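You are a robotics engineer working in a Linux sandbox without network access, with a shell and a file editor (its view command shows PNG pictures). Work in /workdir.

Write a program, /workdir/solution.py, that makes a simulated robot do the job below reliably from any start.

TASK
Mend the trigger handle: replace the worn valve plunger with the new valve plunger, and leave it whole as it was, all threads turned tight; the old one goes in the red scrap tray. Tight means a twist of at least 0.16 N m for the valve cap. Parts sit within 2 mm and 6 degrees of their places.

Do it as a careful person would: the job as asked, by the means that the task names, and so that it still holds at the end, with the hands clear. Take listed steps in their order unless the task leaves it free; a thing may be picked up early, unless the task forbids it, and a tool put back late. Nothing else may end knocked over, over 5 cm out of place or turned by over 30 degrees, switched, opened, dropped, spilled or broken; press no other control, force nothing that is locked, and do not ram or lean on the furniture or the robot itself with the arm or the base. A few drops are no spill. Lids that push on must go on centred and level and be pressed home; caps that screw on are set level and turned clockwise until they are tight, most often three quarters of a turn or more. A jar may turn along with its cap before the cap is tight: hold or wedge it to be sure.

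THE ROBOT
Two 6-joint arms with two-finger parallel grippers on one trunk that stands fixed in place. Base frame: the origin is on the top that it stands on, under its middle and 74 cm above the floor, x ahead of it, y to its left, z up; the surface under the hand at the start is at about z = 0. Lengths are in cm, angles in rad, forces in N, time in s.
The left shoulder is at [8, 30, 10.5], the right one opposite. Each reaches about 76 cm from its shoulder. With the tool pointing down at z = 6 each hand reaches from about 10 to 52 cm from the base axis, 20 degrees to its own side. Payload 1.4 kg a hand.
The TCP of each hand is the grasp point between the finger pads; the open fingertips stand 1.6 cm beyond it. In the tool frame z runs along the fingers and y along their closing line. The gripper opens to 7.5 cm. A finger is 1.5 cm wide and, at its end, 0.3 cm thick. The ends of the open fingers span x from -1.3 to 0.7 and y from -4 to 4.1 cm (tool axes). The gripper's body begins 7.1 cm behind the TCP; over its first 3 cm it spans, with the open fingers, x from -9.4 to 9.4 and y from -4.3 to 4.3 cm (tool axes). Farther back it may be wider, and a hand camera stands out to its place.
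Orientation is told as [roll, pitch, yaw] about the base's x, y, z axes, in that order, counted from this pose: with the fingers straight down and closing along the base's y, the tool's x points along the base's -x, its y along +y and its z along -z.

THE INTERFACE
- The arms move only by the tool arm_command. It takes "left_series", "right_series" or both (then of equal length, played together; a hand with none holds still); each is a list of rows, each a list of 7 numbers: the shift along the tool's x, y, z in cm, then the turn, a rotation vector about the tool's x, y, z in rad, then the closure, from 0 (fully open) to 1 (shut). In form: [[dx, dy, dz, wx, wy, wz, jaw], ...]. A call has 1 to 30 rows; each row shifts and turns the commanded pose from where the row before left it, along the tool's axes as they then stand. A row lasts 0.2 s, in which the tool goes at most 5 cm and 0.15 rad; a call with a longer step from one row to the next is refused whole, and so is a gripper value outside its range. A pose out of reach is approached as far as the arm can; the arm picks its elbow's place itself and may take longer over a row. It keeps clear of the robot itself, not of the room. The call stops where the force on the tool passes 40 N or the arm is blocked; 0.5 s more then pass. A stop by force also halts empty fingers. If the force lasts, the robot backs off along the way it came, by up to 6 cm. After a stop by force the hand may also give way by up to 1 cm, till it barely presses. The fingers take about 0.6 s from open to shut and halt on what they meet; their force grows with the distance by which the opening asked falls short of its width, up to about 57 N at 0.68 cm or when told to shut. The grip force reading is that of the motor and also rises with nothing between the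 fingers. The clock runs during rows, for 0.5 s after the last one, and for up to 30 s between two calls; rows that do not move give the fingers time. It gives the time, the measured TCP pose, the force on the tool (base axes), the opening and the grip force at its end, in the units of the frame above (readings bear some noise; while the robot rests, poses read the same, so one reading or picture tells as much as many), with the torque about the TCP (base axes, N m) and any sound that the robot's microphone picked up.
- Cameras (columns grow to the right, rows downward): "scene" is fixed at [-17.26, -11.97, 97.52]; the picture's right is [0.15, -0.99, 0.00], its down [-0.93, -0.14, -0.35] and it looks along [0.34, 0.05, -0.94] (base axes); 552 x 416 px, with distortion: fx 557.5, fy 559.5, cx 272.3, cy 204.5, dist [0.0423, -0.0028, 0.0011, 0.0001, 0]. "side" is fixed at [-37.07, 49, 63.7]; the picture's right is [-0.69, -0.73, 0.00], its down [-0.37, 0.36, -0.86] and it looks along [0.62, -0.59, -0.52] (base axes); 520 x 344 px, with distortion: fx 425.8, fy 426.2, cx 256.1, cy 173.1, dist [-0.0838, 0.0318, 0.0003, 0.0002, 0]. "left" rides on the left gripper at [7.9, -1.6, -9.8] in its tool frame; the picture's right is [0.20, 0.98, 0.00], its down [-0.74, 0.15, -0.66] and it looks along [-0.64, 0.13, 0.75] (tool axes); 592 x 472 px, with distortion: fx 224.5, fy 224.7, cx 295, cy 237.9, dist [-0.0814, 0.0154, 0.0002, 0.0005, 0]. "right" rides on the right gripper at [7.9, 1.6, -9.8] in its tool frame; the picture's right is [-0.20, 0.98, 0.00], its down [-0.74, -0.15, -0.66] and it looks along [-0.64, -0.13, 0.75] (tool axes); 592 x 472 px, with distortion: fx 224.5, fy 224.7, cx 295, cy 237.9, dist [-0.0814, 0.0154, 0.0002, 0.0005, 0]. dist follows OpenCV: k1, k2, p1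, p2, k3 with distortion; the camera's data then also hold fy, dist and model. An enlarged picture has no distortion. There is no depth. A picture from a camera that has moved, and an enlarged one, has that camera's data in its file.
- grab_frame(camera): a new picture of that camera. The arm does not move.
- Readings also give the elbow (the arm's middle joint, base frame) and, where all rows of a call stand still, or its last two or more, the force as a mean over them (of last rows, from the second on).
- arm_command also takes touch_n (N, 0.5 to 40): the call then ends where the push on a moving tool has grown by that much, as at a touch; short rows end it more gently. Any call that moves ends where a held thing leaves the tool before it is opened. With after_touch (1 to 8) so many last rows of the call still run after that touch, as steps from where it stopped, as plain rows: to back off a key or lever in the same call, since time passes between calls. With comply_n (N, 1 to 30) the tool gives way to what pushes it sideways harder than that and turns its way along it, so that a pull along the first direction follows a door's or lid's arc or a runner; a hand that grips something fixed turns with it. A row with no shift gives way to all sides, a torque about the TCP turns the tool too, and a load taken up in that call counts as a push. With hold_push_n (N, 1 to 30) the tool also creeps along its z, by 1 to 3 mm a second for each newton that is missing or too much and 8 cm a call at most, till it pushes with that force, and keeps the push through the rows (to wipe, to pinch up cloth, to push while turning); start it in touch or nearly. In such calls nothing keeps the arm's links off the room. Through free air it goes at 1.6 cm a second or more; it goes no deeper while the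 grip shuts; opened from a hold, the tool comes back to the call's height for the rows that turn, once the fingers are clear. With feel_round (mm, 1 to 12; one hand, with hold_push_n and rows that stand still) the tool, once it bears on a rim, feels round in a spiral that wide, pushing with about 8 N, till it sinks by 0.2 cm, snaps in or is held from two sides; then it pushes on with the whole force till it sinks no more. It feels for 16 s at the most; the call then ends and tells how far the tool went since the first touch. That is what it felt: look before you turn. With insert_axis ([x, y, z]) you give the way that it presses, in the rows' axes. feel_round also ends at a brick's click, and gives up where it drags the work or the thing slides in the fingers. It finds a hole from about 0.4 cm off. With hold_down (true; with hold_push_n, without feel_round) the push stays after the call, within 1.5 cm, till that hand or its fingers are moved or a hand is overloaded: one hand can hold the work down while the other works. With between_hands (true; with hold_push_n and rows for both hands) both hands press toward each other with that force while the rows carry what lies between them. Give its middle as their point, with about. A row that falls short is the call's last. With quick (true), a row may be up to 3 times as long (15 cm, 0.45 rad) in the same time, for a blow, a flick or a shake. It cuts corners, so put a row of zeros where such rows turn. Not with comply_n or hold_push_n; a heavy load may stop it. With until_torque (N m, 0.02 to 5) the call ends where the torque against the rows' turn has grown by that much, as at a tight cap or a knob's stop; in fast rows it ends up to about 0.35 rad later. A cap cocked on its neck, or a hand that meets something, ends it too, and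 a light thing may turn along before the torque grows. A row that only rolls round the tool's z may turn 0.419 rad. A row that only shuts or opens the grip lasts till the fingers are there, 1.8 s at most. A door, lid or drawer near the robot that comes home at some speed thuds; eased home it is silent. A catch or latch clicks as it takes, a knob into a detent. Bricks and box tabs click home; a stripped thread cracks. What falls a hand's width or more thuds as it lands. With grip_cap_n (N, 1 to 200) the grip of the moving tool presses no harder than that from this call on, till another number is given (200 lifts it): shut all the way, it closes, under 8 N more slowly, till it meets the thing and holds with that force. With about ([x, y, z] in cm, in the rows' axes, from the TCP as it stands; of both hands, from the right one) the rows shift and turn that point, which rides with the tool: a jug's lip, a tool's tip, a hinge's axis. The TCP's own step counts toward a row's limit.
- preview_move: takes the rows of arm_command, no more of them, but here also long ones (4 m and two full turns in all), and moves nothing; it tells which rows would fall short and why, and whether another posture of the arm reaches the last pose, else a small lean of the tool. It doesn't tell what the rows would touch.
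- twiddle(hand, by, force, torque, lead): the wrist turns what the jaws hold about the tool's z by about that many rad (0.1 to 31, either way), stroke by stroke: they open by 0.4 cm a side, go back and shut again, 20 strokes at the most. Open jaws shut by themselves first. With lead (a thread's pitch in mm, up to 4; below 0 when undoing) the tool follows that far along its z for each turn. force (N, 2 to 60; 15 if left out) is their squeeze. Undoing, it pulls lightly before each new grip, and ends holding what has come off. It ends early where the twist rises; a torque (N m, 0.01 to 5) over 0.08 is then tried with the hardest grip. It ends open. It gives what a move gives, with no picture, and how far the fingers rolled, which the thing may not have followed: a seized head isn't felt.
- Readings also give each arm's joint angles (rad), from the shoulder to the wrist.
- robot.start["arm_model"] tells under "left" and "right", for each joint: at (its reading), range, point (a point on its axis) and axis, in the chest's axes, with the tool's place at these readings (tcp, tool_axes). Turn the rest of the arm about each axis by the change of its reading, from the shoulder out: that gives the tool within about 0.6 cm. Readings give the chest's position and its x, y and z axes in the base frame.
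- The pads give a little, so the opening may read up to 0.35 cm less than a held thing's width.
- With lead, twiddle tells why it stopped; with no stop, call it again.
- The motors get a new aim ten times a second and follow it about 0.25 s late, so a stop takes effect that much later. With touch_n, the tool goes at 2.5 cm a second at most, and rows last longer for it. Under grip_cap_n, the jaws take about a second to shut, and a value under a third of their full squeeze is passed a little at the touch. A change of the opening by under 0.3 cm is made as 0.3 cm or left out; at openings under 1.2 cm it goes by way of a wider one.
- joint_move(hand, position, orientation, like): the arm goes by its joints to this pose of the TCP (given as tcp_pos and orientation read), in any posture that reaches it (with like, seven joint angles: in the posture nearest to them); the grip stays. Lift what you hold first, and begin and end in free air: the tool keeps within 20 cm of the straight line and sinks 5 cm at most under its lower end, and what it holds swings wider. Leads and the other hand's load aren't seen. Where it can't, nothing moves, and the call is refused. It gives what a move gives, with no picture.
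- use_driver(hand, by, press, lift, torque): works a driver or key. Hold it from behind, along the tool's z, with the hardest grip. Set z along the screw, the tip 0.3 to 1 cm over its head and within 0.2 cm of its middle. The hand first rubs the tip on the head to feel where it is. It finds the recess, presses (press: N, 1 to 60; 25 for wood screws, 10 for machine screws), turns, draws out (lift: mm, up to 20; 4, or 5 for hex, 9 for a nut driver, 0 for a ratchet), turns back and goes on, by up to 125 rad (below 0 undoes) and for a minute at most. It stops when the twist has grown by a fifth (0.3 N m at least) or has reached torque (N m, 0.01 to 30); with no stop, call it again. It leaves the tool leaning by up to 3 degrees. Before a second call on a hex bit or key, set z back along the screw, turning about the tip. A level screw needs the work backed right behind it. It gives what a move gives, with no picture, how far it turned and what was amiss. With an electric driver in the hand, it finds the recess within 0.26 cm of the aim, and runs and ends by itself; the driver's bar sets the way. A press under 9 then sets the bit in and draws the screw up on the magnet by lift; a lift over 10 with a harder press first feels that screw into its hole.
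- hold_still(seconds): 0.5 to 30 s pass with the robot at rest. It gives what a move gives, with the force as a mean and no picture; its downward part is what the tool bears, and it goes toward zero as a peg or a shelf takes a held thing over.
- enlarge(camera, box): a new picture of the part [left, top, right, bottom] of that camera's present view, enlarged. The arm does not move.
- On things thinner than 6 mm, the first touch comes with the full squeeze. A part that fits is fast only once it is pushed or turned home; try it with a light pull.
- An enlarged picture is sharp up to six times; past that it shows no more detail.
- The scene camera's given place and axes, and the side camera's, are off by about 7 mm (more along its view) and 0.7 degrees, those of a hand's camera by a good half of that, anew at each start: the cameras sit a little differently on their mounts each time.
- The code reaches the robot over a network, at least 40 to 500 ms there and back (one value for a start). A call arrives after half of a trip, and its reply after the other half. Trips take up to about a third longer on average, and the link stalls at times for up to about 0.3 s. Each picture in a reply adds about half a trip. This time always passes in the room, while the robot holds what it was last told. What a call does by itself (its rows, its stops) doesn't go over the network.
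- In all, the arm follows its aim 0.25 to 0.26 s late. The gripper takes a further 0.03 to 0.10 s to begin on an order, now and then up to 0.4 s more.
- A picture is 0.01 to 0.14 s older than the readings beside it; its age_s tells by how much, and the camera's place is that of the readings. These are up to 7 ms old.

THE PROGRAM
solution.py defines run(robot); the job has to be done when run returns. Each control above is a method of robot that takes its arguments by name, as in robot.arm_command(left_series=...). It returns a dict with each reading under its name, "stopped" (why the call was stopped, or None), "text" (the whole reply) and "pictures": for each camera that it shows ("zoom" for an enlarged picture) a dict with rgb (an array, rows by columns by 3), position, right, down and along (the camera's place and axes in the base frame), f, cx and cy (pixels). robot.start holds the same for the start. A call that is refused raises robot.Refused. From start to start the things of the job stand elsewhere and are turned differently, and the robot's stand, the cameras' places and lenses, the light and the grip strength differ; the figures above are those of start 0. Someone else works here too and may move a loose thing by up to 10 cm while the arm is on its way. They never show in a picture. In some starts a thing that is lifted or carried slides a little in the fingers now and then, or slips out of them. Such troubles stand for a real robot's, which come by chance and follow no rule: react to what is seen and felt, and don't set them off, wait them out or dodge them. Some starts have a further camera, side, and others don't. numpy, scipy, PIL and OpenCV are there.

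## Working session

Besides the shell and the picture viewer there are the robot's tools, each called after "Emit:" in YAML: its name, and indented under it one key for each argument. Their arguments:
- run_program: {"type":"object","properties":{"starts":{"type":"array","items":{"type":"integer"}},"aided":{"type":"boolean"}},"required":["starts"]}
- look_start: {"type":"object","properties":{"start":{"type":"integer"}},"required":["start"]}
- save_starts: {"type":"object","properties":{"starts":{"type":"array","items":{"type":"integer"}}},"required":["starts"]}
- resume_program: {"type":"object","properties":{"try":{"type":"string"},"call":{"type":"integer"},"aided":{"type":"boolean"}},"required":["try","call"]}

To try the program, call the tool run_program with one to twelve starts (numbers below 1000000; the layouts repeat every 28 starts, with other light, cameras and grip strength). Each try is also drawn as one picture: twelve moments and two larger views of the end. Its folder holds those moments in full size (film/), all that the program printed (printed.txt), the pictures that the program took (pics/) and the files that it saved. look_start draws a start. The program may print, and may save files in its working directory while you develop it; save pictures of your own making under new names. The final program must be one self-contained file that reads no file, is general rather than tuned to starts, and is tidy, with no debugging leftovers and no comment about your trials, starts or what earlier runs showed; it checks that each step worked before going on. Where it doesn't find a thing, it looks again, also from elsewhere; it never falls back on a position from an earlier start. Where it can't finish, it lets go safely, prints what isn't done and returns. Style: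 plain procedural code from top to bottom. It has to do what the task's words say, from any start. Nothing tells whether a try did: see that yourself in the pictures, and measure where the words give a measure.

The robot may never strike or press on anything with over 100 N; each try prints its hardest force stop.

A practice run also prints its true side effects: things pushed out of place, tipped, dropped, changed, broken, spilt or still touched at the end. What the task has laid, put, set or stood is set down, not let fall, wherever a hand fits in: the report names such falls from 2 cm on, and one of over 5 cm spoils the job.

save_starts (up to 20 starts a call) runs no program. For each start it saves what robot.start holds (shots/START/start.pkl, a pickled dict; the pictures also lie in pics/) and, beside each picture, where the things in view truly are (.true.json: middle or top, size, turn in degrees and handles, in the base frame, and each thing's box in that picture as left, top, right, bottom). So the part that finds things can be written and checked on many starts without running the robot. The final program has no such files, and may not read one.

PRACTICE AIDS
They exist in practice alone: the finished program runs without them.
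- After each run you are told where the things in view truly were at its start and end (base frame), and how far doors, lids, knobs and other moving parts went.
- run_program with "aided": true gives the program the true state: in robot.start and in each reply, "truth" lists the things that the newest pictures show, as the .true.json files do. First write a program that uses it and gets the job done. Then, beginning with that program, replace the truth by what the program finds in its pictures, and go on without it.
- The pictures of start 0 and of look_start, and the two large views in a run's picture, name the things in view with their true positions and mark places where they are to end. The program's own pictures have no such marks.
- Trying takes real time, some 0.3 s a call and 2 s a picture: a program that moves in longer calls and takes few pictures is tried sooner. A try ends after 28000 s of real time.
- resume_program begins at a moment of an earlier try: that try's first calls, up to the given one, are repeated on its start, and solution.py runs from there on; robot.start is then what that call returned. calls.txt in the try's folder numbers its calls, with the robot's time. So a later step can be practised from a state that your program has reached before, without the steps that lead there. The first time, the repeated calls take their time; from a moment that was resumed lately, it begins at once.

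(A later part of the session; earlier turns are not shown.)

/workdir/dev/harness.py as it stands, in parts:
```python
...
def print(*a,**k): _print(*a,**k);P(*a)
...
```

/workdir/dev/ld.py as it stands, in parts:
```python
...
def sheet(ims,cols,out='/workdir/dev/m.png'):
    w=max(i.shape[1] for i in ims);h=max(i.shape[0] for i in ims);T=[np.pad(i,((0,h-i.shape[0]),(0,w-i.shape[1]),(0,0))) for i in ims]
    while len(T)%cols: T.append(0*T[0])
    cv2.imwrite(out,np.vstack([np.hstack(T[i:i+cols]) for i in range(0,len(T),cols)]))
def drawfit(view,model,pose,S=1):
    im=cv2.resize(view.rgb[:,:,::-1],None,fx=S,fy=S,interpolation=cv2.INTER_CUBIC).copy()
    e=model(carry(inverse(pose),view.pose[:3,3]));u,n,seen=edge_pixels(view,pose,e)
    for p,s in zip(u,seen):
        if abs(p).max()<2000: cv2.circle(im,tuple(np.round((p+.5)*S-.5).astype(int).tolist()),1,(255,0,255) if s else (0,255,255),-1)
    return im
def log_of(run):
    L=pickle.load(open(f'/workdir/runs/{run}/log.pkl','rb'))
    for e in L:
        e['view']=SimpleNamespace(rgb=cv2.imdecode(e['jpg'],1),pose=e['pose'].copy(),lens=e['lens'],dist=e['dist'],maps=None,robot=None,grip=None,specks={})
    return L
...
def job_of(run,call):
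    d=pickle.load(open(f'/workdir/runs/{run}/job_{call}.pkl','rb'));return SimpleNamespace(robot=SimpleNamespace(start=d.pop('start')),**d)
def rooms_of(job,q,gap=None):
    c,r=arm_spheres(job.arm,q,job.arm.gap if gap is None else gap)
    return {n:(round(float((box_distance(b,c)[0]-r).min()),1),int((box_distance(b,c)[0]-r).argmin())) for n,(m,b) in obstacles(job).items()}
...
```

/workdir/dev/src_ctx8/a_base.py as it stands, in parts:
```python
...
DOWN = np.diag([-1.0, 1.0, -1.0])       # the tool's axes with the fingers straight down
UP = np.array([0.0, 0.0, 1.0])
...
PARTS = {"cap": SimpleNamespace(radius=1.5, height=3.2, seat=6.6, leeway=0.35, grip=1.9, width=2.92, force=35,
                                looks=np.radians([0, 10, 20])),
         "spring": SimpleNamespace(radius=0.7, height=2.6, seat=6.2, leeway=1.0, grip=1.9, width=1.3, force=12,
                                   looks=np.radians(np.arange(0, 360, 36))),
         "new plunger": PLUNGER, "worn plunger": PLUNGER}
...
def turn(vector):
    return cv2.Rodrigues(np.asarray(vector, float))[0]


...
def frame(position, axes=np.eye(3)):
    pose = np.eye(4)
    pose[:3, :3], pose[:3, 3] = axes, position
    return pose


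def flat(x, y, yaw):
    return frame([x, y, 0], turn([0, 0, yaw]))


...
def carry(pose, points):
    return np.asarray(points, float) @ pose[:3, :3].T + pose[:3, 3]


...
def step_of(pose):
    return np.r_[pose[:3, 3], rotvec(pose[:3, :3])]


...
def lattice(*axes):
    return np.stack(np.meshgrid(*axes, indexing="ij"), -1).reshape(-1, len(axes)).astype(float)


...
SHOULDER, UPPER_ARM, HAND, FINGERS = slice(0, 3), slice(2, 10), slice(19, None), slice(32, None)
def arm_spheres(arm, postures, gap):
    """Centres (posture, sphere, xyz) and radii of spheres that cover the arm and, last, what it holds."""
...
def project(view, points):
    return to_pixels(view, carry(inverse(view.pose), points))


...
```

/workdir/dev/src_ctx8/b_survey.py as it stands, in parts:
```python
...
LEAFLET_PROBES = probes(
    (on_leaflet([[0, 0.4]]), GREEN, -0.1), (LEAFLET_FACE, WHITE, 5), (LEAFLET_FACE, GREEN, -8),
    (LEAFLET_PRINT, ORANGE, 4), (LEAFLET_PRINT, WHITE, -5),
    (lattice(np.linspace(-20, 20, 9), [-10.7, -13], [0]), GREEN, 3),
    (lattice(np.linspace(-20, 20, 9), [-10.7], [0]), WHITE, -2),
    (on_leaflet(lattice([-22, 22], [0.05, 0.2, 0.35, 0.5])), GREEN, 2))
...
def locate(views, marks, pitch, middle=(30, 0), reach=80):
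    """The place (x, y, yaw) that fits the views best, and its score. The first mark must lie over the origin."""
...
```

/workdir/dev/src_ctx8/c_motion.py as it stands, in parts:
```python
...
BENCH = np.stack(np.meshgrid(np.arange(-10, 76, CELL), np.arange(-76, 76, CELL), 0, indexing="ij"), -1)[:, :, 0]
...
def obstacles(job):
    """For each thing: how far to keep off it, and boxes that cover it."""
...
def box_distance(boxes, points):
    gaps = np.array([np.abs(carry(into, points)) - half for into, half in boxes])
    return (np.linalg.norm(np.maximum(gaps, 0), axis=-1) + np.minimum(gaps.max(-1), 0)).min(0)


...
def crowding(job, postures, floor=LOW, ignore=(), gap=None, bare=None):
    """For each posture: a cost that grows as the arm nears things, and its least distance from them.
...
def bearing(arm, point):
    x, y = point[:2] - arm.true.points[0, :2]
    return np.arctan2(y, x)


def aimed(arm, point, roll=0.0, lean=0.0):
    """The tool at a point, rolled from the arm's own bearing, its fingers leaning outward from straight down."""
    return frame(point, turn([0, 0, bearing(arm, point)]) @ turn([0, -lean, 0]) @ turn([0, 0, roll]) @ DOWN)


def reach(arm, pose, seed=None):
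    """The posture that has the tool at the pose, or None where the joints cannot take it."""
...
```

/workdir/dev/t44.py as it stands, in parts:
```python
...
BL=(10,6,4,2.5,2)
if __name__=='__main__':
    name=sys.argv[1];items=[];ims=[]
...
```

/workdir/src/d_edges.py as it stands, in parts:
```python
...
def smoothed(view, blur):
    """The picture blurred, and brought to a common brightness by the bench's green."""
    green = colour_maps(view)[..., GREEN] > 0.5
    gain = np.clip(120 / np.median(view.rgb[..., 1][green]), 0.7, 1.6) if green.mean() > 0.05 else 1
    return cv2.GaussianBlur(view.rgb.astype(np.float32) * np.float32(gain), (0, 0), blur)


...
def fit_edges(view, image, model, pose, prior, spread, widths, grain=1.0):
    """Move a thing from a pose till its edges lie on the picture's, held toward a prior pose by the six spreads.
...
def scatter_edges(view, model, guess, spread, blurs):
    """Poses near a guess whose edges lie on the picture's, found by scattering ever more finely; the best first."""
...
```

View /workdir/dev/m.png

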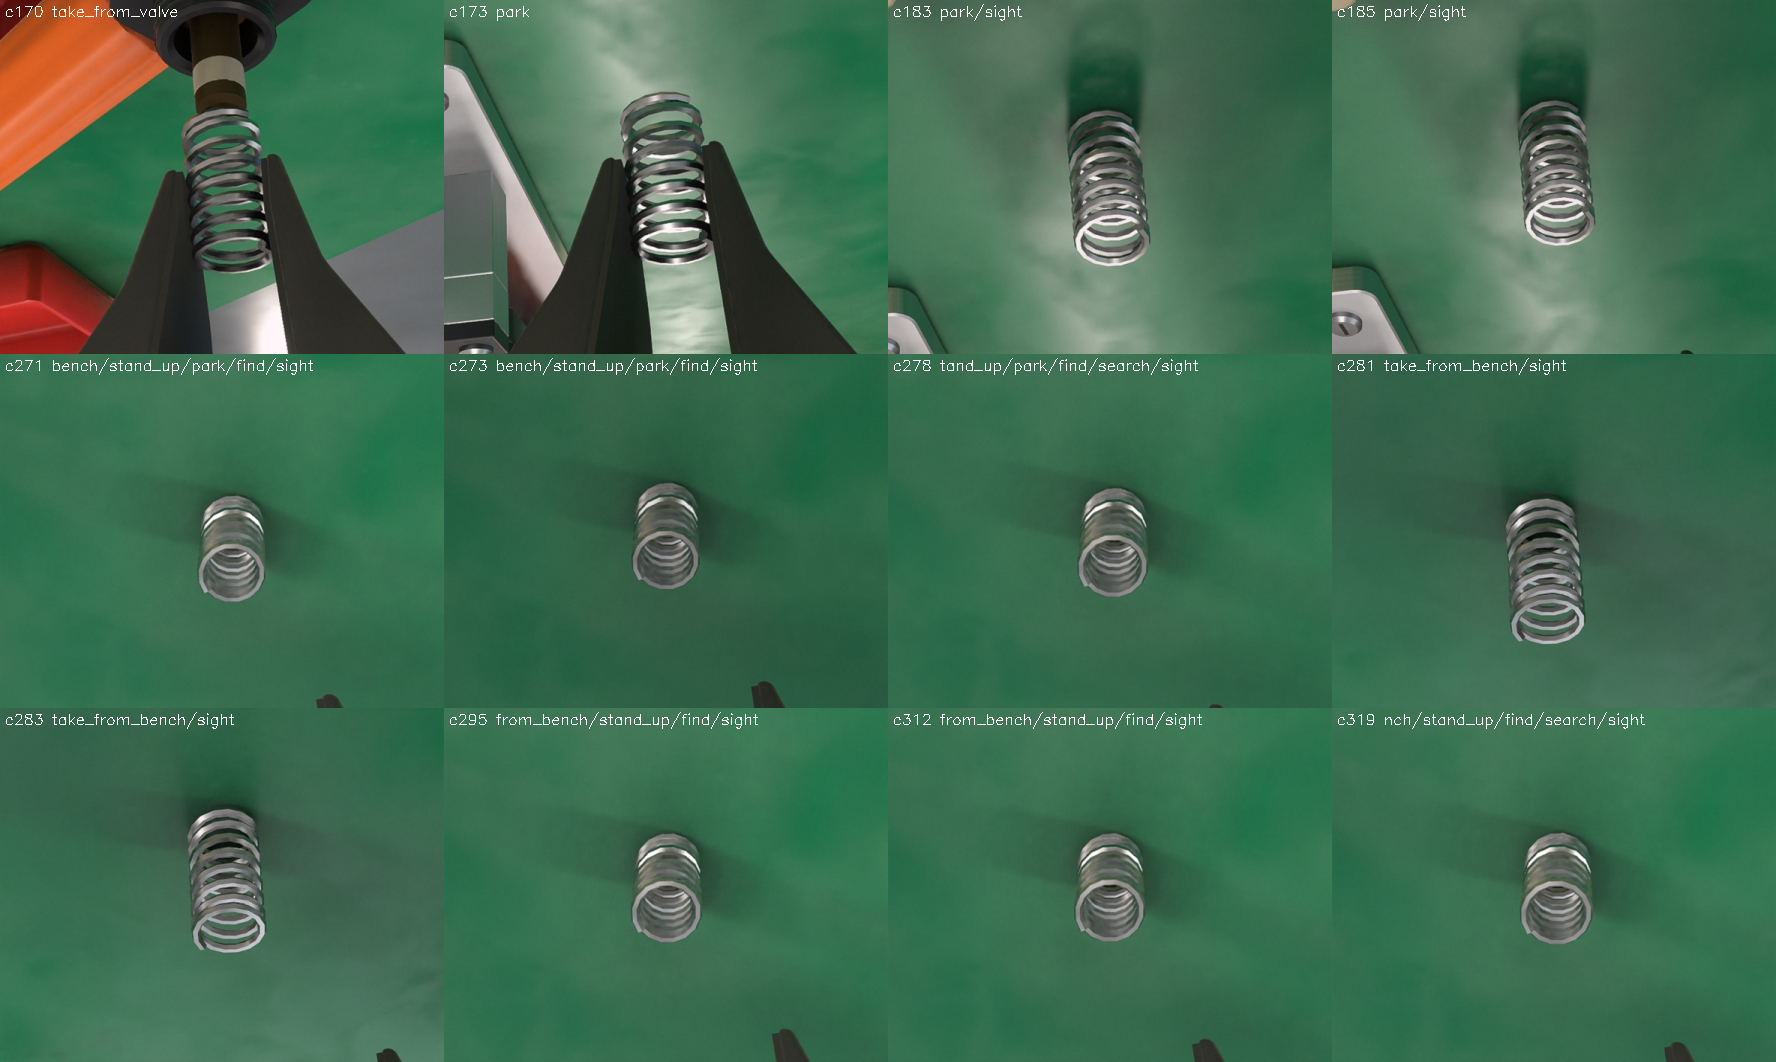

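View /workdir/dev/m.png

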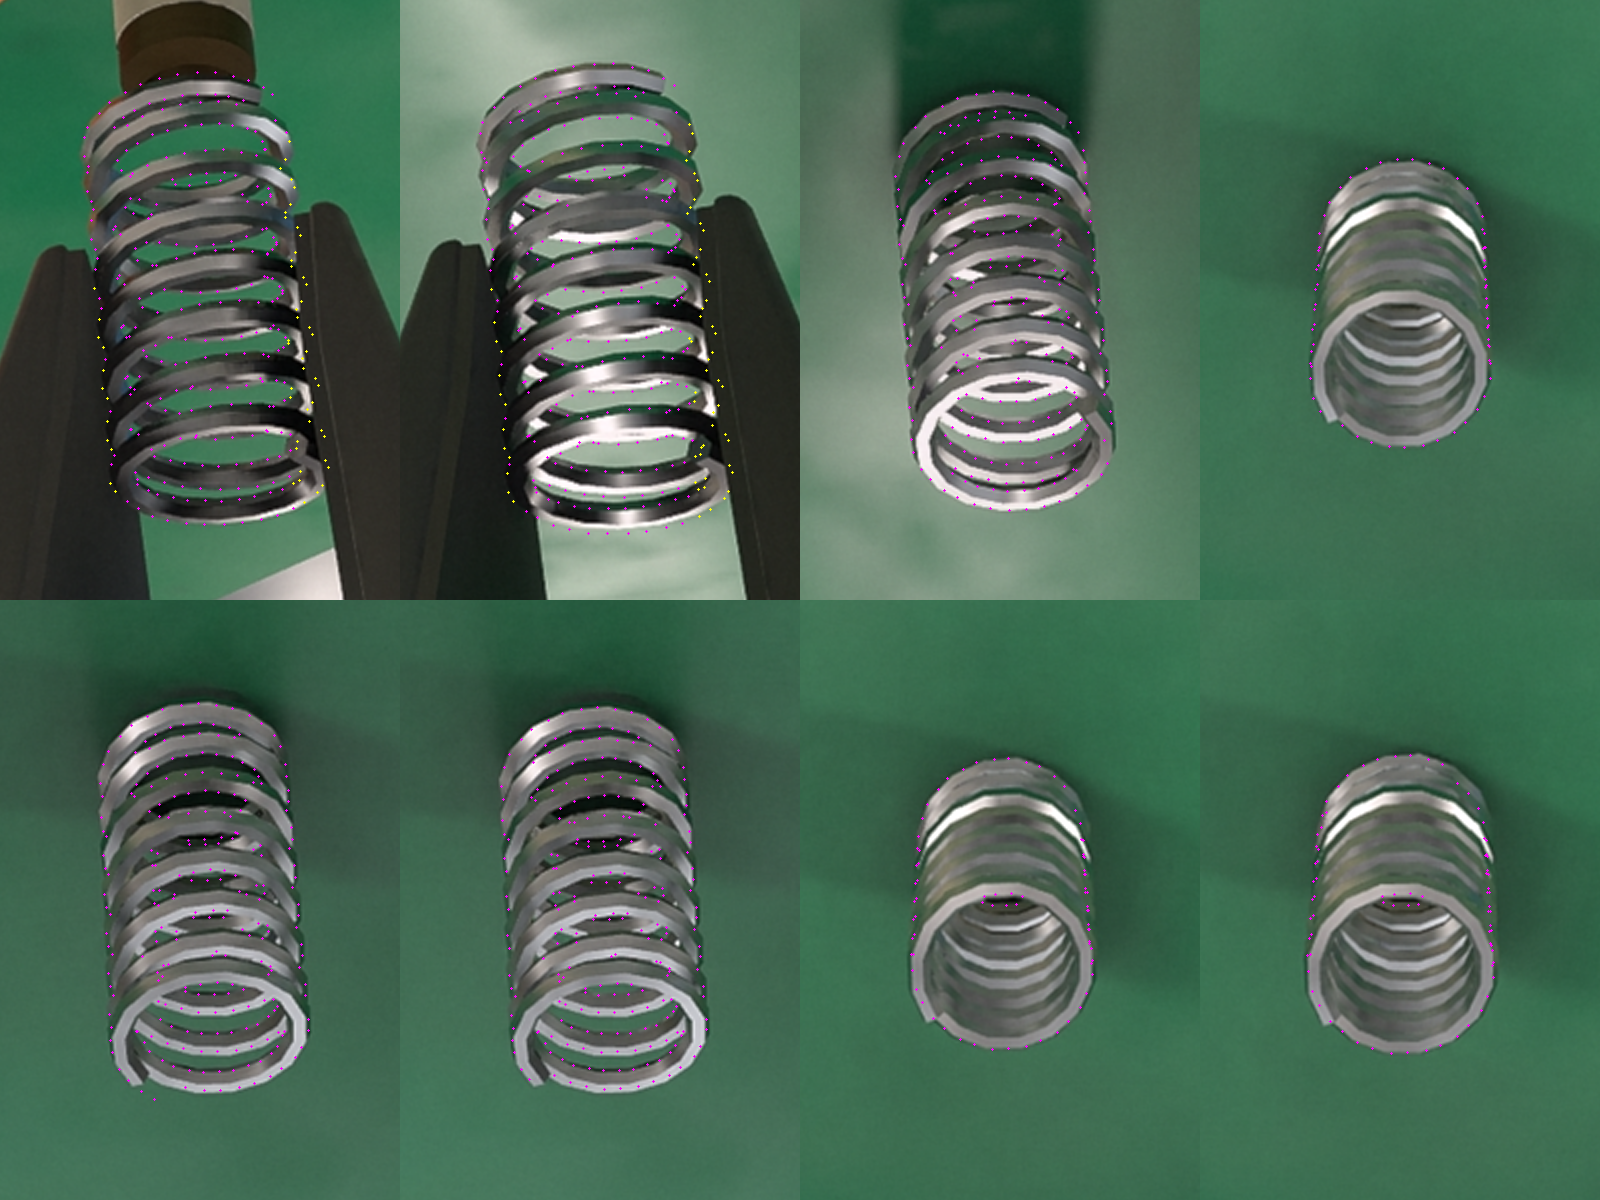

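```bash
cd /workdir && cat > dev/t64.py <<'EOF'
import sys
exec(open('/workdir/dev/ld.py').read())
def best_fit(view,name,guess,spread):
    model, looks, image, fits = partial(standing_edges, name), PARTS[name].looks, smoothed(view, 1.0), []
    spread = np.array([*spread, 0.01 + np.ptp(looks[:2]) / 2])
    for roll in looks:
        rolled = guess @ flat(0, 0, roll)
        for trial in scatter_edges(view, model, rolled, spread, (10, 6, 4, 2.5, 2))[:1 + 4 // len(looks)]:
            fits.append(fit_edges(view, image, model, trial, rolled, spread, (4, 3, 2), 1.3))
    return max(fits,key=lambda f:f.fitting)
rows=[]
for d in sorted(glob.glob('/workdir/runs/0[123]*/log.pkl')):
    run=d.split('/')[-2]
    if int(run[:3])<18: continue
    for e in log_of(run):
        for f in e.get('fits',[]):
            t=e['truth'].get({'cap':'valve cap','spring':'valve spring','new plunger':'new valve plunger','worn plunger':'worn valve plunger'}[f['name']])
            rows.append(dict(run=run,call=e['call'],tag=e['tag'],name=f['name'],fit=f['fit'],guess=f['guess'],spread=f['spread'],truth=t,held=e['held'],jpg=e['jpg'],pose=e['pose'],lens=e['lens'],dist=e['dist'],grip=(e['camera'],e['gap'])))
pickle.dump(rows,open('/workdir/dev/fits.pkl','wb'))
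for n in PARTS:
    for held in (True,False):
        R=[r for r in rows if r['name']==n and bool(r['held'])==held];s=np.array([r['fit'].share for r in R if r['fit']])
        print(n,'held' if held else 'free',len(R),'none',len(R)-len(s),np.percentile(s,[0,5,25,50,75]) if len(s) else '')
print([(r['run'],r['call'],r['name'],r['held'] is not None,r['truth'] and r['truth'].get('tilt')) for r in rows if not r['fit']])
EOF
python dev/t64.py
```

```text
cap held 117 none 0 [0.75 0.84 0.9  0.94 0.97]
cap free 78 none 8 [0.69 0.8  0.82 0.86 0.92]
spring held 125 none 14 [0.51 0.56 0.65 0.71 0.76]
spring free 98 none 25 [0.51 0.52 0.59 0.63 0.69]
new plunger held 58 none 0 [0.8  0.87 0.93 0.95 0.97]
new plunger free 102 none 10 [0.85 0.9  0.93 0.95 0.97]
worn plunger held 32 none 0 [0.66 0.72 0.75 0.76 0.77]
worn plunger free 22 none 19 [0.82 0.82 0.82 0.83 0.83]
[('018_start1', 20, 'new plunger', False, 0), ('018_start1', 22, 'new plunger', False, 0), ('018_start13', 91, 'spring', True, 1), ('018_start9', 89, 'spring', True, 0), ('018_start9', 90, 'spring', True, 0), ('018_start9', 176, 'spring', True, 1), ('018_start9', 177, 'spring', True, 1), ('021_start154', 156, 'spring', False, None), ('021_start183', 198, 'cap', False, None), ('021_start183', 200, 'cap', False, None), ('021_start241', 89, 'spring', True, None), ('021_start446', 196, 'cap', False, None), ('021_start62', 22, 'new plunger', False, None), ('021_start62', 94, 'spring', True, None), ('021_start62', 95, 'spring', True, None), ('021_start62', 176, 'spring', True, None), ('021_start62', 177, 'spring', True, None), ('029_start13', 233, 'cap', False, 90), ('029_start13', 235, 'cap', False, 90), ('029_start13', 237, 'spring', False, 90), ('029_start13', 239, 'spring', False, 90), ('029_start13', 241, 'new plunger',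 False, 90), ('029_start13', 243, 'new plunger', False, 90), ('029_start13', 245, 'worn plunger', False, 90), ('029_start13', 251, 'worn plunger', False, 90), ('029_start13', 253, 'worn plunger', False, 90), ('029_start13', 255, 'worn plunger', False, 90), ('029_start13', 257, 'worn plunger', False, 90), ('029_start13', 266, 'worn plunger', False, 90), ('029_start13', 269, 'worn plunger', False, 90), ('029_start13', 271, 'worn plunger', False, 90), ('029_start13', 272, 'worn plunger', False, 90), ('029_start13', 277, 'worn plunger', False, 90), ('029_start13', 279, 'worn plunger', False, 90), ('029_start13', 281, 'worn plunger', False, 90), ('029_start13', 286, 'worn plunger', False, 90), ('029_start13', 289, 'worn plunger', False, 90), ('030_start13', 233, 'cap', False, 90), ('030_start13', 235, 'cap', False, 90), ('030_start13', 237, 'spring', False, 90), ('030_start13', 239, 'spring', False, 90), ('030_start13', 244, 'spring', False, 90), ('030_start13', 246, 'spring', False, 90), ('030_start13', 248, 'new plunger', False, 90), ('030_start13', 250, 'new plunger', False, 90), ('030_start13', 251, 'new plunger', False, 90), ('030_start13', 253, 'worn plunger', False, 90), ('030_start13', 255, 'worn plunger', False, 90), ('030_start13', 281, 'worn plunger', False, 90), ('030_start13', 283, 'worn plunger', False, 90), ('030_start13', 300, 'worn plunger', False, 90), ('030_start13', 381, 'new plunger', False, 90), ('030_start13', 383, 'new plunger', False, 90), ('031_start124', 173, 'spring', True, None), ('031_start124', 174, 'spring', True, None), ('031_start124', 183, 'spring', False, None), ('031_start124', 185, 'spring', False, None), ('031_start124', 271, 'spring', False, None), ('031_start124', 273, 'spring', False, None), ('031_start124', 281, 'spring', False, None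), ('031_start124', 283, 'spring', False, None), ('031_start124', 298, 'spring', False, None), ('031_start124', 300, 'spring', False, None), ('031_start124', 312, 'spring', False, None), ('031_start124', 317, 'spring', False, None), ('031_start124', 322, 'spring', False, None), ('031_start124', 324, 'spring', False, None), ('031_start124', 352, 'spring', False, None), ('031_start124', 354, 'spring', False, None), ('031_start124', 377, 'spring', False, None), ('031_start124', 379, 'spring', False, None), ('031_start212', 108, 'spring', False, None), ('031_start212', 173, 'spring', False, None), ('031_start446', 193, 'spring', True, None), ('031_start446', 194, 'spring', True, None), ('031_start643', 208, 'cap', False, None)]
```

```bash
cd /workdir && cat > dev/t65.py <<'EOF'
exec(open('/workdir/dev/t64.py').read().split('rows=[]')[0])
rows=pickle.load(open('/workdir/dev/fits.pkl','rb'))
def view_of(r): return SimpleNamespace(rgb=cv2.imdecode(r['jpg'],1),pose=r['pose'],lens=r['lens'],dist=r['dist'],maps=None,robot=None,grip=r['grip'],specks={})
if __name__=='__main__':
  ims=[]
  for r in rows:
    if r['name']=='spring' and not r['fit'] and not (r['run']=='031_start124' and r['call']>290):
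        v=view_of(r);F=best_fit(v,'spring',r['guess'],r['spread'])
        print(r['run'],r['call'],'held' if r['held'] else 'free',r['truth'] and r['truth'].get('tilt'),round(F.share,2),F.fitting,(F.pose-r['guess'])[:3,3])
        im=drawfit(v,partial(standing_edges,'spring'),F.pose,1)
        c=(project(v,carry(F.pose,1.3*UP))).astype(int).clip(0,[591,471]);im=np.pad(im,((160,160),(160,160),(0,0)))[c[1]:c[1]+320,c[0]+60:c[0]+260].copy()
        cv2.putText(im,f"{r['run'][9:]} c{r['call']} {F.share:.2f}",(4,16),0,.5,(255,255,255),1);ims.append(im)
  sheet(ims,8)
EOF
python dev/t65.py
```

```text
018_start13 91 held 1 0.51 76 [ 0.19  0.04 -0.06]
018_start9 89 held 0 0.44 74 [ 0.1   0.14 -0.11]
018_start9 90 held 0 0.49 81 [ 0.1   0.13 -0.11]
018_start9 176 held 1 0.25 45 [-0.07 -0.06  0.34]
018_start9 177 held 1 0.22 39 [-0.13 -0.1   0.49]
021_start154 156 free None 0.0 0 [0. 0. 0.]
021_start241 89 held None 0.48 71 [ 0.05 -0.02 -0.01]
021_start62 94 held None 0.22 36 [ 0.02 -0.06  0.06]
021_start62 95 held None 0.21 33 [ 0.04 -0.04  0.17]
021_start62 176 held None 0.47 77 [-0.04  0.16 -0.23]
021_start62 177 held None 0.46 73 [-0.05  0.17 -0.24]
029_start13 237 free 90 0.18 13 [ 0.13 -1.75  0.27]
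029_start13 239 free 90 0.23 18 [-0.22 -0.35 -0.26]
030_start13 237 free 90 0.16 13 [ 0.31 -1.78  0.16]
030_start13 239 free 90 0.17 14 [-0.33 -0.26  0.2 ]
030_start13 244 free 90 0.27 20 [-0.34 -0.18  0.34]
030_start13 246 free 90 0.27 18 [-0.37 -0.18 -0.04]
031_start124 173 held None 0.47 119 [0.   0.   0.02]
031_start124 174 held None 0.48 126 [ 0.02 -0.01  0.01]
031_start124 183 free None 0.36 90 [-0.05 -0.01  0.19]
031_start124 185 free None 0.38 92 [-0.31  0.39  0.26]
031_start124 271 free None 0.47 31 [ 0.04  0.63 -0.57]
031_start124 273 free None 0.45 35 [-0.09 -0.11  0.3 ]
031_start124 281 free None 0.38 92 [0.37 0.23 0.56]
031_start124 283 free None 0.4 95 [-0.48 -0.88  0.74]
031_start212 108 free None 0.5 40 [-0.13  0.04 -0.09]
031_start212 173 free None 0.46 77 [0.07 0.01 0.08]
031_start446 193 held None 0.48 75 [-0.02 -0.05  0.09]
031_start446 194 held None 0.47 79 [-0.01 -0.05  0.14]
```

View /workdir/dev/m.png

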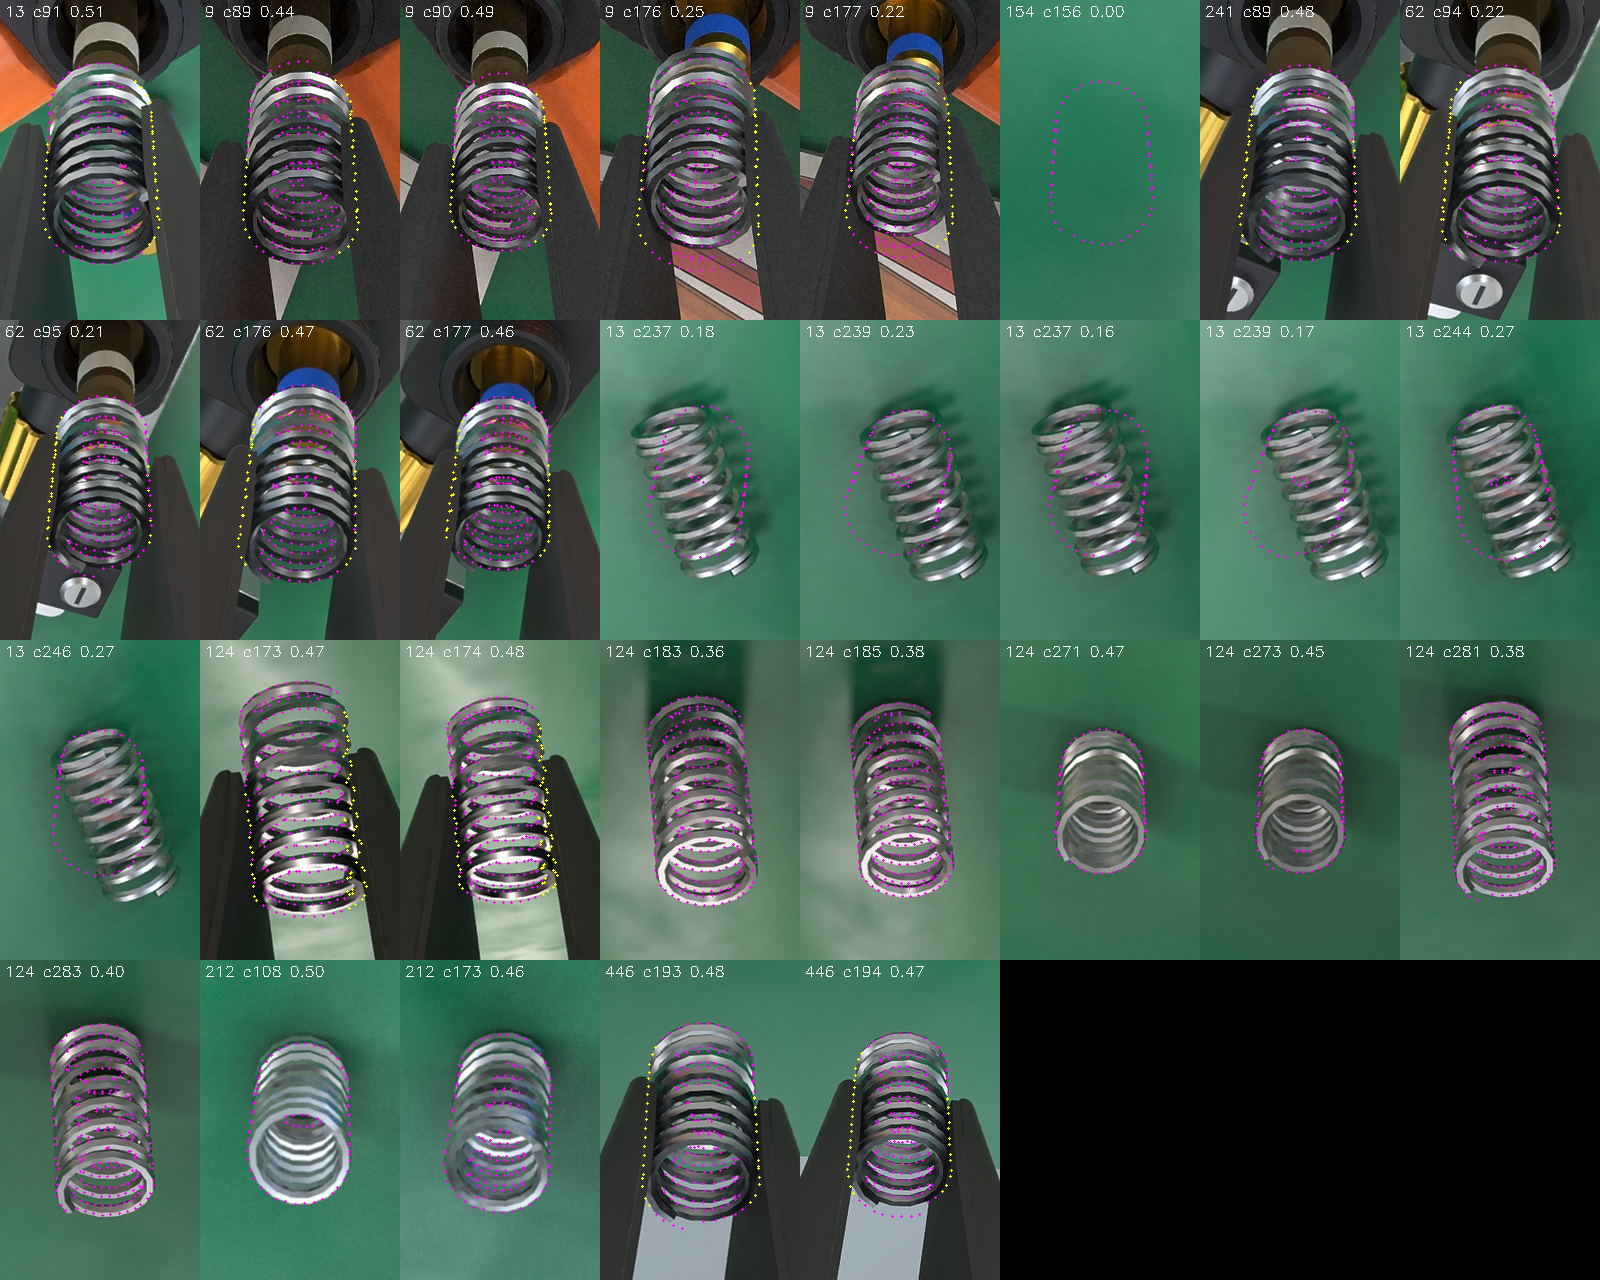

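```bash
cd /workdir && cat > dev/t66.py <<'EOF'
__name__='x'
exec(open('/workdir/dev/t65.py').read())
R=[r for r in rows if r['name']!='spring' and not r['held']]
for r in R[::7]:
    v=view_of(r);F=best_fit(v,'spring',frame(r['guess'][:3,3]),np.array([.6,.6,.3,.02,.02]));print(r['name'],r['truth'] and r['truth'].get('tilt'),round(F.share,2),F.fitting,end=' | ')
print()
# spots on the board and handle in whole hand views, enlarged artificially
EOF
python dev/t66.py
cat > dev/t67.py <<'EOF'
exec(open('/workdir/dev/ld.py').read())
run='031_start124';L=log_of(run);job=job_of(run,245)
for e in L:
    if e['box'] is None and e['cam']=='scene':
        v=e['view'];v.robot=np.full(v.rgb.shape[:2],1e3);p,s=locate([v],LEAFLET_PROBES,3);print(e['call'],round(e['clock']),p,round(s,2))
M=pickle.load(open(f'/workdir/runs/{run}/moves.pkl','rb'))
print(sorted((rooms_of(job,m['q'],m['gap'])['leaflet'],m['call'],m['tag']) for m in M)[:8])
EOF
python dev/t67.py
```

```text
new plunger 0 0.05 4 | new plunger 0 0.3 19 | new plunger 0 0.18 20 | cap 0 0.28 25 | new plunger 0 0.26 19 | new plunger 0 0.08 25 | cap 0 0.12 23 | new plunger 0 0.22 23 | new plunger None 0.14 22 | cap None 0.04 9 | new plunger None 0.29 19 | cap None 0.24 24 | new plunger None 0.29 24 | cap None 0.11 22 | new plunger None 0.33 22 | new plunger 90 0.36 25 | worn plunger 90 0.12 26 | worn plunger 90 0.06 13 | worn plunger 90 0.32 26 | worn plunger 0 0.39 27 | cap 0 0.23 20 | cap None 0.29 25 | new plunger None 0.3 21 | new plunger None 0.11 20 | cap None 0.32 25 | cap None 0.13 22 | cap None 0.19 20 | cap None 0.11 21 | new plunger None 0.33 22 | 
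197 351 [ 31.6  -51.5    2.13] 0.78
275 471 [ 31.6  -51.8    2.16] 0.95
314 545 [ 31.6  -51.8    2.16] 0.94
[((-3.1, 5), 199, 'scrap'), ((-3.1, 5), 200, 'scrap/lower'), ((-3.1, 5), 201, 'scrap/lower'), ((-3.1, 5), 202, 'scrap/lower'), ((-3.1, 5), 203, 'scrap/lower'), ((-3.0, 5), 204, 'scrap'), ((-3.0, 5), 205, 'scrap'), ((-3.0, 5), 206, 'scrap')]
```

View /workdir/runs/031_start124/film.png

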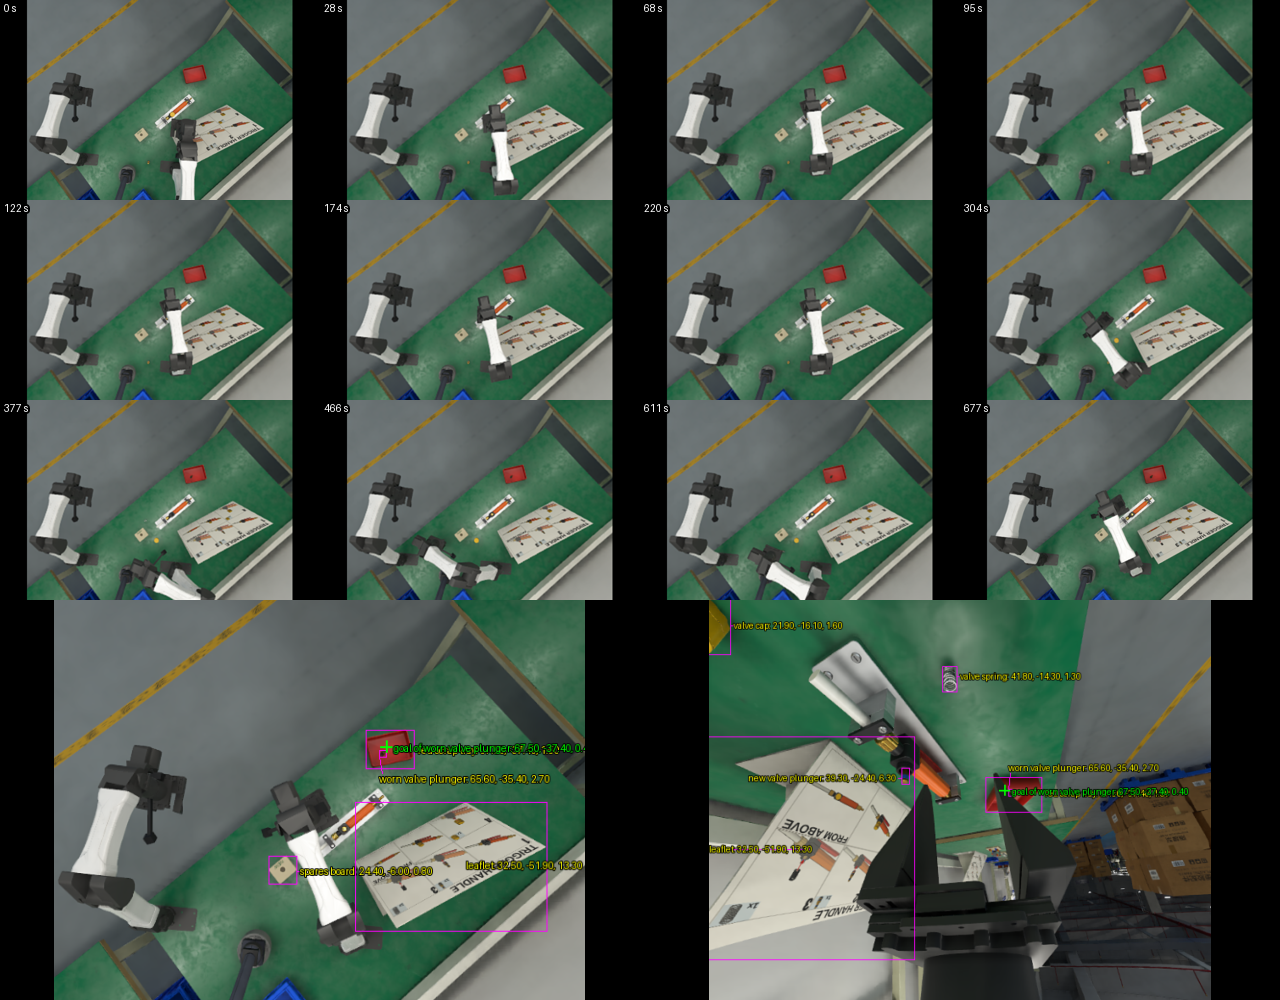

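```bash
cd /workdir && cat > dev/t68.py <<'EOF'
exec(open('/workdir/dev/ld.py').read())
for d in sorted(sum([glob.glob(f'/workdir/runs/{p}_*/moves.pkl') for p in sys.argv[1:]],[])):
    run=d.split('/')[-2];M=pickle.load(open(d,'rb'))
    J=sorted(int(f.split('_')[-1][:-4]) for f in glob.glob(f'/workdir/runs/{run}/job_*.pkl'))
    if not J: continue
    dd=pickle.load(open(f'/workdir/runs/{run}/job_{J[1]}.pkl','rb'));job=SimpleNamespace(**dd);job.arm.held=None
    ob=obstacles(job);out=[]
    c,r=arm_spheres(job.arm,np.array([m['q'] for m in M]),4)
    for n in ('leaflet','post','foot','handle'):
        if n in ob:
            R=box_distance(ob[n][1],c)-r
            if n=='handle': R=R[:,:FINGERS.start]
            i,j=np.unravel_index(R.argmin(),R.shape);out.append(f"{n} {R.min():.1f} s{j} {M[i]['tag'].split('/')[0]}")
    print(run,int(run.split('start')[1])%28,' | '.join(out))
EOF
python dev/t68.py 018 021 031
```

```text
018_start1 1 leaflet 4.2 s64 take_from_bench | post 10.6 s65 screw_down | foot 13.2 s65 screw_down | handle 3.4 s31 park
018_start10 10 leaflet 8.2 s35 park | post 2.3 s18 park | foot 4.4 s32 park | handle 2.8 s2 cal
018_start11 11 leaflet 3.0 s33 park | post 10.6 s65 unscrew | foot 13.1 s65 unscrew | handle 2.7 s1 unscrew
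018_start13 13 leaflet 4.0 s0 unscrew | post 13.1 s22 park | foot 14.4 s31 take_from_bench | handle 3.3 s23 take_from_bench
018_start2 2 leaflet 2.7 s35 park | post 7.1 s29 take_from_bench | foot 7.2 s40 take_from_bench | handle 2.6 s23 take_from_bench
018_start3 3 leaflet 3.0 s64 park | post 10.4 s64 screw_down | foot 13.0 s64 screw_down | handle 2.5 s2 take_from_bench
018_start4 4 leaflet 4.0 s65 take_from_bench | post 7.2 s22 scrap | foot 10.9 s22 scrap | handle 2.9 s2 cal
018_start5 5 leaflet 2.2 s65 take_from_bench | post 0.5 s65 take_from_bench | foot 1.4 s34 take_from_bench | handle 2.5 s22 take_from_bench
018_start7 7 leaflet 3.8 s0 unscrew | post 9.0 s31 take_from_bench | foot 9.1 s41 take_from_bench | handle 2.4 s25 park
018_start8 8 leaflet 4.1 s65 take_from_bench | post 10.4 s64 screw_down | foot 13.0 s64 screw_down | handle 3.4 s29 take_from_bench
018_start9 9 leaflet 4.7 s64 take_from_valve | post 4.5 s31 take_from_bench | foot 5.7 s45 take_from_bench | handle 3.3 s2 cal
021_start124 12 leaflet 1.6 s6 cal | post 6.3 s53 search | foot 8.8 s35 search | handle 13.4 s25 cal
021_start154 14 leaflet 0.7 s32 take_from_bench | post 7.8 s23 park | foot 7.9 s64 park | handle 3.0 s2 take_from_bench
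021_start183 15 leaflet 2.9 s64 park | post 10.6 s22 take_from_bench | foot 11.6 s40 take_from_bench | handle 3.1 s2 park
021_start212 16 leaflet 5.3 s6 cal | post 7.8 s31 park | foot 7.6 s47 park | handle 8.0 s28 unscrew
021_start241 17 leaflet 4.0 s65 park | post 5.8 s22 unscrew | foot 7.2 s32 search | handle 2.9 s2 park
021_start271 19 leaflet 3.4 s65 take_from_bench | post 4.7 s18 park | foot 9.7 s32 scrap | handle 3.2 s2 unscrew
021_start300 20 leaflet 4.5 s23 take_from_bench | post 10.4 s64 screw_down | foot 13.0 s64 screw_down | handle 2.7 s2 take_from_bench
021_start329 21 leaflet 6.6 s65 take_from_bench | post 5.0 s22 scrap | foot 9.4 s22 scrap | handle 3.5 s1 take_from_bench
021_start359 23 leaflet 4.9 s35 park | post 10.6 s65 unscrew | foot 13.1 s65 unscrew | handle 2.2 s2 park
021_start446 26 leaflet 1.8 s22 take_from_bench | post 8.0 s13 search | foot 10.2 s41 take_from_bench | handle 2.9 s29 take_from_bench
021_start62 6 leaflet 4.9 s29 park | post 4.1 s64 screw_down | foot 9.0 s64 screw_down | handle 2.7 s0 scrap
021_start91 7 leaflet 2.6 s0 cal | post 11.1 s47 unscrew | foot 11.2 s33 unscrew | handle 6.2 s22 park
031_start124 12 leaflet -3.1 s5 scrap | post 3.9 s64 take_from_bench | foot 5.6 s22 take_from_bench | handle 2.5 s31 take_from_bench
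031_start212 16 leaflet 3.0 s5 scrap | post 6.3 s31 take_from_bench | foot 6.6 s49 take_from_bench | handle 2.8 s26 park
031_start241 17 leaflet 3.8 s65 park | post 4.4 s29 take_from_bench | foot 4.1 s36 take_from_bench | handle 3.0 s1 screw_down
031_start446 26 leaflet 5.3 s36 park | post 4.8 s18 take_from_bench | foot 7.0 s47 park | handle 3.0 s1 screw_down
031_start584 24 leaflet 4.6 s65 take_from_bench | post 3.4 s31 take_from_bench | foot 3.3 s47 take_from_bench | handle 3.2 s23 take_from_bench
031_start613 25 leaflet 3.9 s64 park | post 10.5 s64 screw_down | foot 13.1 s64 screw_down | handle 2.5 s29 take_from_bench
031_start643 27 leaflet 4.3 s65 park | post 10.5 s64 screw_down | foot 13.1 s64 screw_down | handle 3.0 s2 take_from_bench
031_start657 13 leaflet 5.0 s0 unscrew | post 17.5 s31 take_from_bench | foot 17.2 s31 take_from_bench | handle 2.5 s23 park
031_start690 18 leaflet 6.4 s1 cal | post 20.8 s5 scrap | foot 19.9 s0 scrap | handle 2.3 s23 park
031_start91 7 leaflet 2.7 s0 cal | post 8.9 s31 take_from_bench | foot 9.1 s41 take_from_bench | handle 3.2 s26 park
```

```bash
cd /workdir && cat > dev/t69.py <<'EOF'
exec(open('/workdir/dev/ld.py').read())
job=job_of('031_start124',194);arm=job.arm
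print(step_of(job.places['leaflet'])[[0,1,5]],step_of(job.places['tray'])[[0,1,5]],brief:=arm.hold.round(2))
for spot in carry(job.places["tray"], lattice([-3.5, 0, 3.5], [-2, 0, 2], [0.4])):
    o=[]
    for lean in (0.4,0.6,0.8,1.0,1.2,1.4):
        tool=aimed(arm,spot,0,lean);tool[:3,3]-=tool[:3,:3]@arm.hold[:3,3]
        q=reach(arm,tool)
        if q is None: o.append('   --    ');continue
        R=rooms_of(job,q);o.append(f"{R['leaflet'][0]:4.1f}/{crowding(job,q,0,['leaflet'])[1][0]:4.1f}")
    print(spot,o)
EOF
python dev/t69.py
```

```text
[ 29.93 -47.14   2.08] [ 67.46 -37.47  -1.26] [[-0.89 -0.   -0.45  1.51]
 [-0.    1.   -0.    0.03]
 [ 0.45  0.   -0.89  4.56]
 [ 0.    0.    0.    1.  ]]
[ 64.48 -34.77   0.4 ] ['   --    ', '-2.6/ 0.4', '-2.3/-1.6', '-2.4/-3.5', '-2.4/-6.7', '-2.4/-9.8']
[ 66.38 -34.15   0.4 ] ['   --    ', '-2.9/ 0.4', '-2.0/-0.4', '-2.3/-3.5', '-2.4/-6.7', '-2.1/-9.8']
[ 68.28 -33.53   0.4 ] ['   --    ', '-3.1/ 0.4', '-2.4/-0.4', '-2.1/-3.5', '-2.2/-6.7', '-2.0/-9.8']
[ 65.56 -38.09   0.4 ] ['   --    ', '-2.5/ 0.4', '-2.4/-2.0', '-2.9/-3.5', '-2.9/-6.7', '-2.5/-9.8']
[ 67.46 -37.47   0.4 ] ['   --    ', '-2.7/ 0.4', '-2.3/-0.4', '-2.5/-3.5', '-2.6/-6.7', '-2.2/-9.8']
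[ 69.37 -36.85   0.4 ] ['   --    ', '   --    ', '-2.6/-0.4', '-2.1/-3.5', '-2.3/-6.7', '-2.2/-9.8']
[ 66.65 -41.42   0.4 ] ['   --    ', '-2.3/ 0.4', '-2.5/-1.0', '-2.9/-3.5', '-3.0/-6.7', '-2.7/-9.8']
[ 68.55 -40.8    0.4 ] ['   --    ', '   --    ', '-2.2/-0.4', '-2.5/-3.5', '-2.7/-6.7', '-2.4/-9.8']
[ 70.45 -40.18   0.4 ] ['   --    ', '   --    ', '-2.4/-0.4', '-2.2/-3.5', '-2.4/-6.7', '-2.2/-9.8']
```

```bash
cd /workdir && cat > dev/t69.py <<'EOF'
exec(open('/workdir/dev/ld.py').read())
job=job_of('031_start124',194);arm=job.arm;O=[];t0=time.time()
for spot in carry(job.places["tray"], lattice([-3, 0, 3], [-1.5, 0, 1.5], [0.4])):
    for lean,az,roll in lattice([0.5,0.7,0.85,1.0,1.15],[0,-0.3,-0.6,-0.9,-1.2],[0,-0.5,0.5,1.57,-1.57,3.14]):
        tool=frame(spot,turn([0,0,bearing(arm,spot)+az])@turn([0,-lean,0])@turn([0,0,roll])@DOWN)@frame(-arm.hold[:3,3])
        q=reach(arm,tool)
        if q is None: continue
        R=rooms_of(job,q);c,r=crowding(job,q,-0.5,['leaflet']);c2,r2=crowding(job,q,-0.5,['leaflet'],bare=np.full(BENCH.shape[:2],9.))
        O.append((R['leaflet'][0],r[0].round(1),r2[0].round(1),R['tray'][0],lean,az,roll,spot.round(1).tolist(),q.round(2).tolist()))
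print(len(O),time.time()-t0)
for o in sorted([o for o in O if o[2]>0],key=lambda o:-o[0])[:14]: print(*o)
EOF
python dev/t69.py
```

```text
618 4.313957452774048
-0.9 -3.5 0.1 0.1 1.0 -0.6 0.5 [65.1, -35.1, 0.4] [0.14, 0.68, 1.51, 0.03, 2.23, 0.07]
-1.0 -3.5 0.7 0.7 1.0 -0.6 0.0 [65.1, -35.1, 0.4] [0.09, 0.61, 1.62, -0.03, 2.19, 0.53]
-1.0 -2.2 0.4 0.4 1.0 -0.9 -0.5 [65.1, -35.1, 0.4] [0.12, 0.68, 1.48, 0.28, 2.42, 1.37]
-1.1 -3.5 0.2 0.2 1.0 -0.3 0.5 [66.5, -34.6, 0.4] [0.07, 0.6, 1.68, -0.2, 1.94, -0.2]
-1.1 -3.5 0.1 0.1 1.0 -0.6 0.5 [66.5, -34.6, 0.4] [0.14, 0.73, 1.43, 0.06, 2.22, 0.06]
-1.2 -3.5 0.6 0.6 1.0 -0.9 0.0 [65.1, -35.1, 0.4] [0.14, 0.78, 1.27, 0.4, 2.43, 0.9]
-1.2 -3.5 0.1 0.1 1.0 -0.9 0.5 [65.1, -35.1, 0.4] [0.17, 0.91, 1.06, 0.51, 2.44, 0.44]
-1.2 -3.5 0.7 0.7 1.0 -0.6 0.0 [66.5, -34.6, 0.4] [0.09, 0.65, 1.54, 0.0, 2.19, 0.52]
-1.2 -2.2 0.8 0.9 1.0 -0.6 -0.5 [66.5, -34.6, 0.4] [0.05, 0.58, 1.69, -0.09, 2.16, 0.99]
-1.2 -2.2 0.4 0.4 1.0 -0.9 -0.5 [66.5, -34.6, 0.4] [0.13, 0.73, 1.39, 0.31, 2.41, 1.37]
-1.2 -3.5 0.1 0.1 1.0 -0.6 0.5 [68.0, -34.2, 0.4] [0.14, 0.79, 1.34, 0.1, 2.22, 0.06]
-1.2 -4.5 0.1 0.1 1.15 -0.9 -0.5 [66.0, -37.9, 0.4] [0.11, 0.71, 1.56, 0.03, 2.55, 1.28]
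-1.3 -2.2 0.1 0.1 1.0 -0.6 -0.5 [65.1, -35.1, 0.4] [0.05, 0.54, 1.76, -0.12, 2.16, 1.0]
-1.3 -3.5 0.6 0.6 1.0 -0.9 0.0 [66.5, -34.6, 0.4] [0.15, 0.84, 1.17, 0.44, 2.42, 0.89]
```

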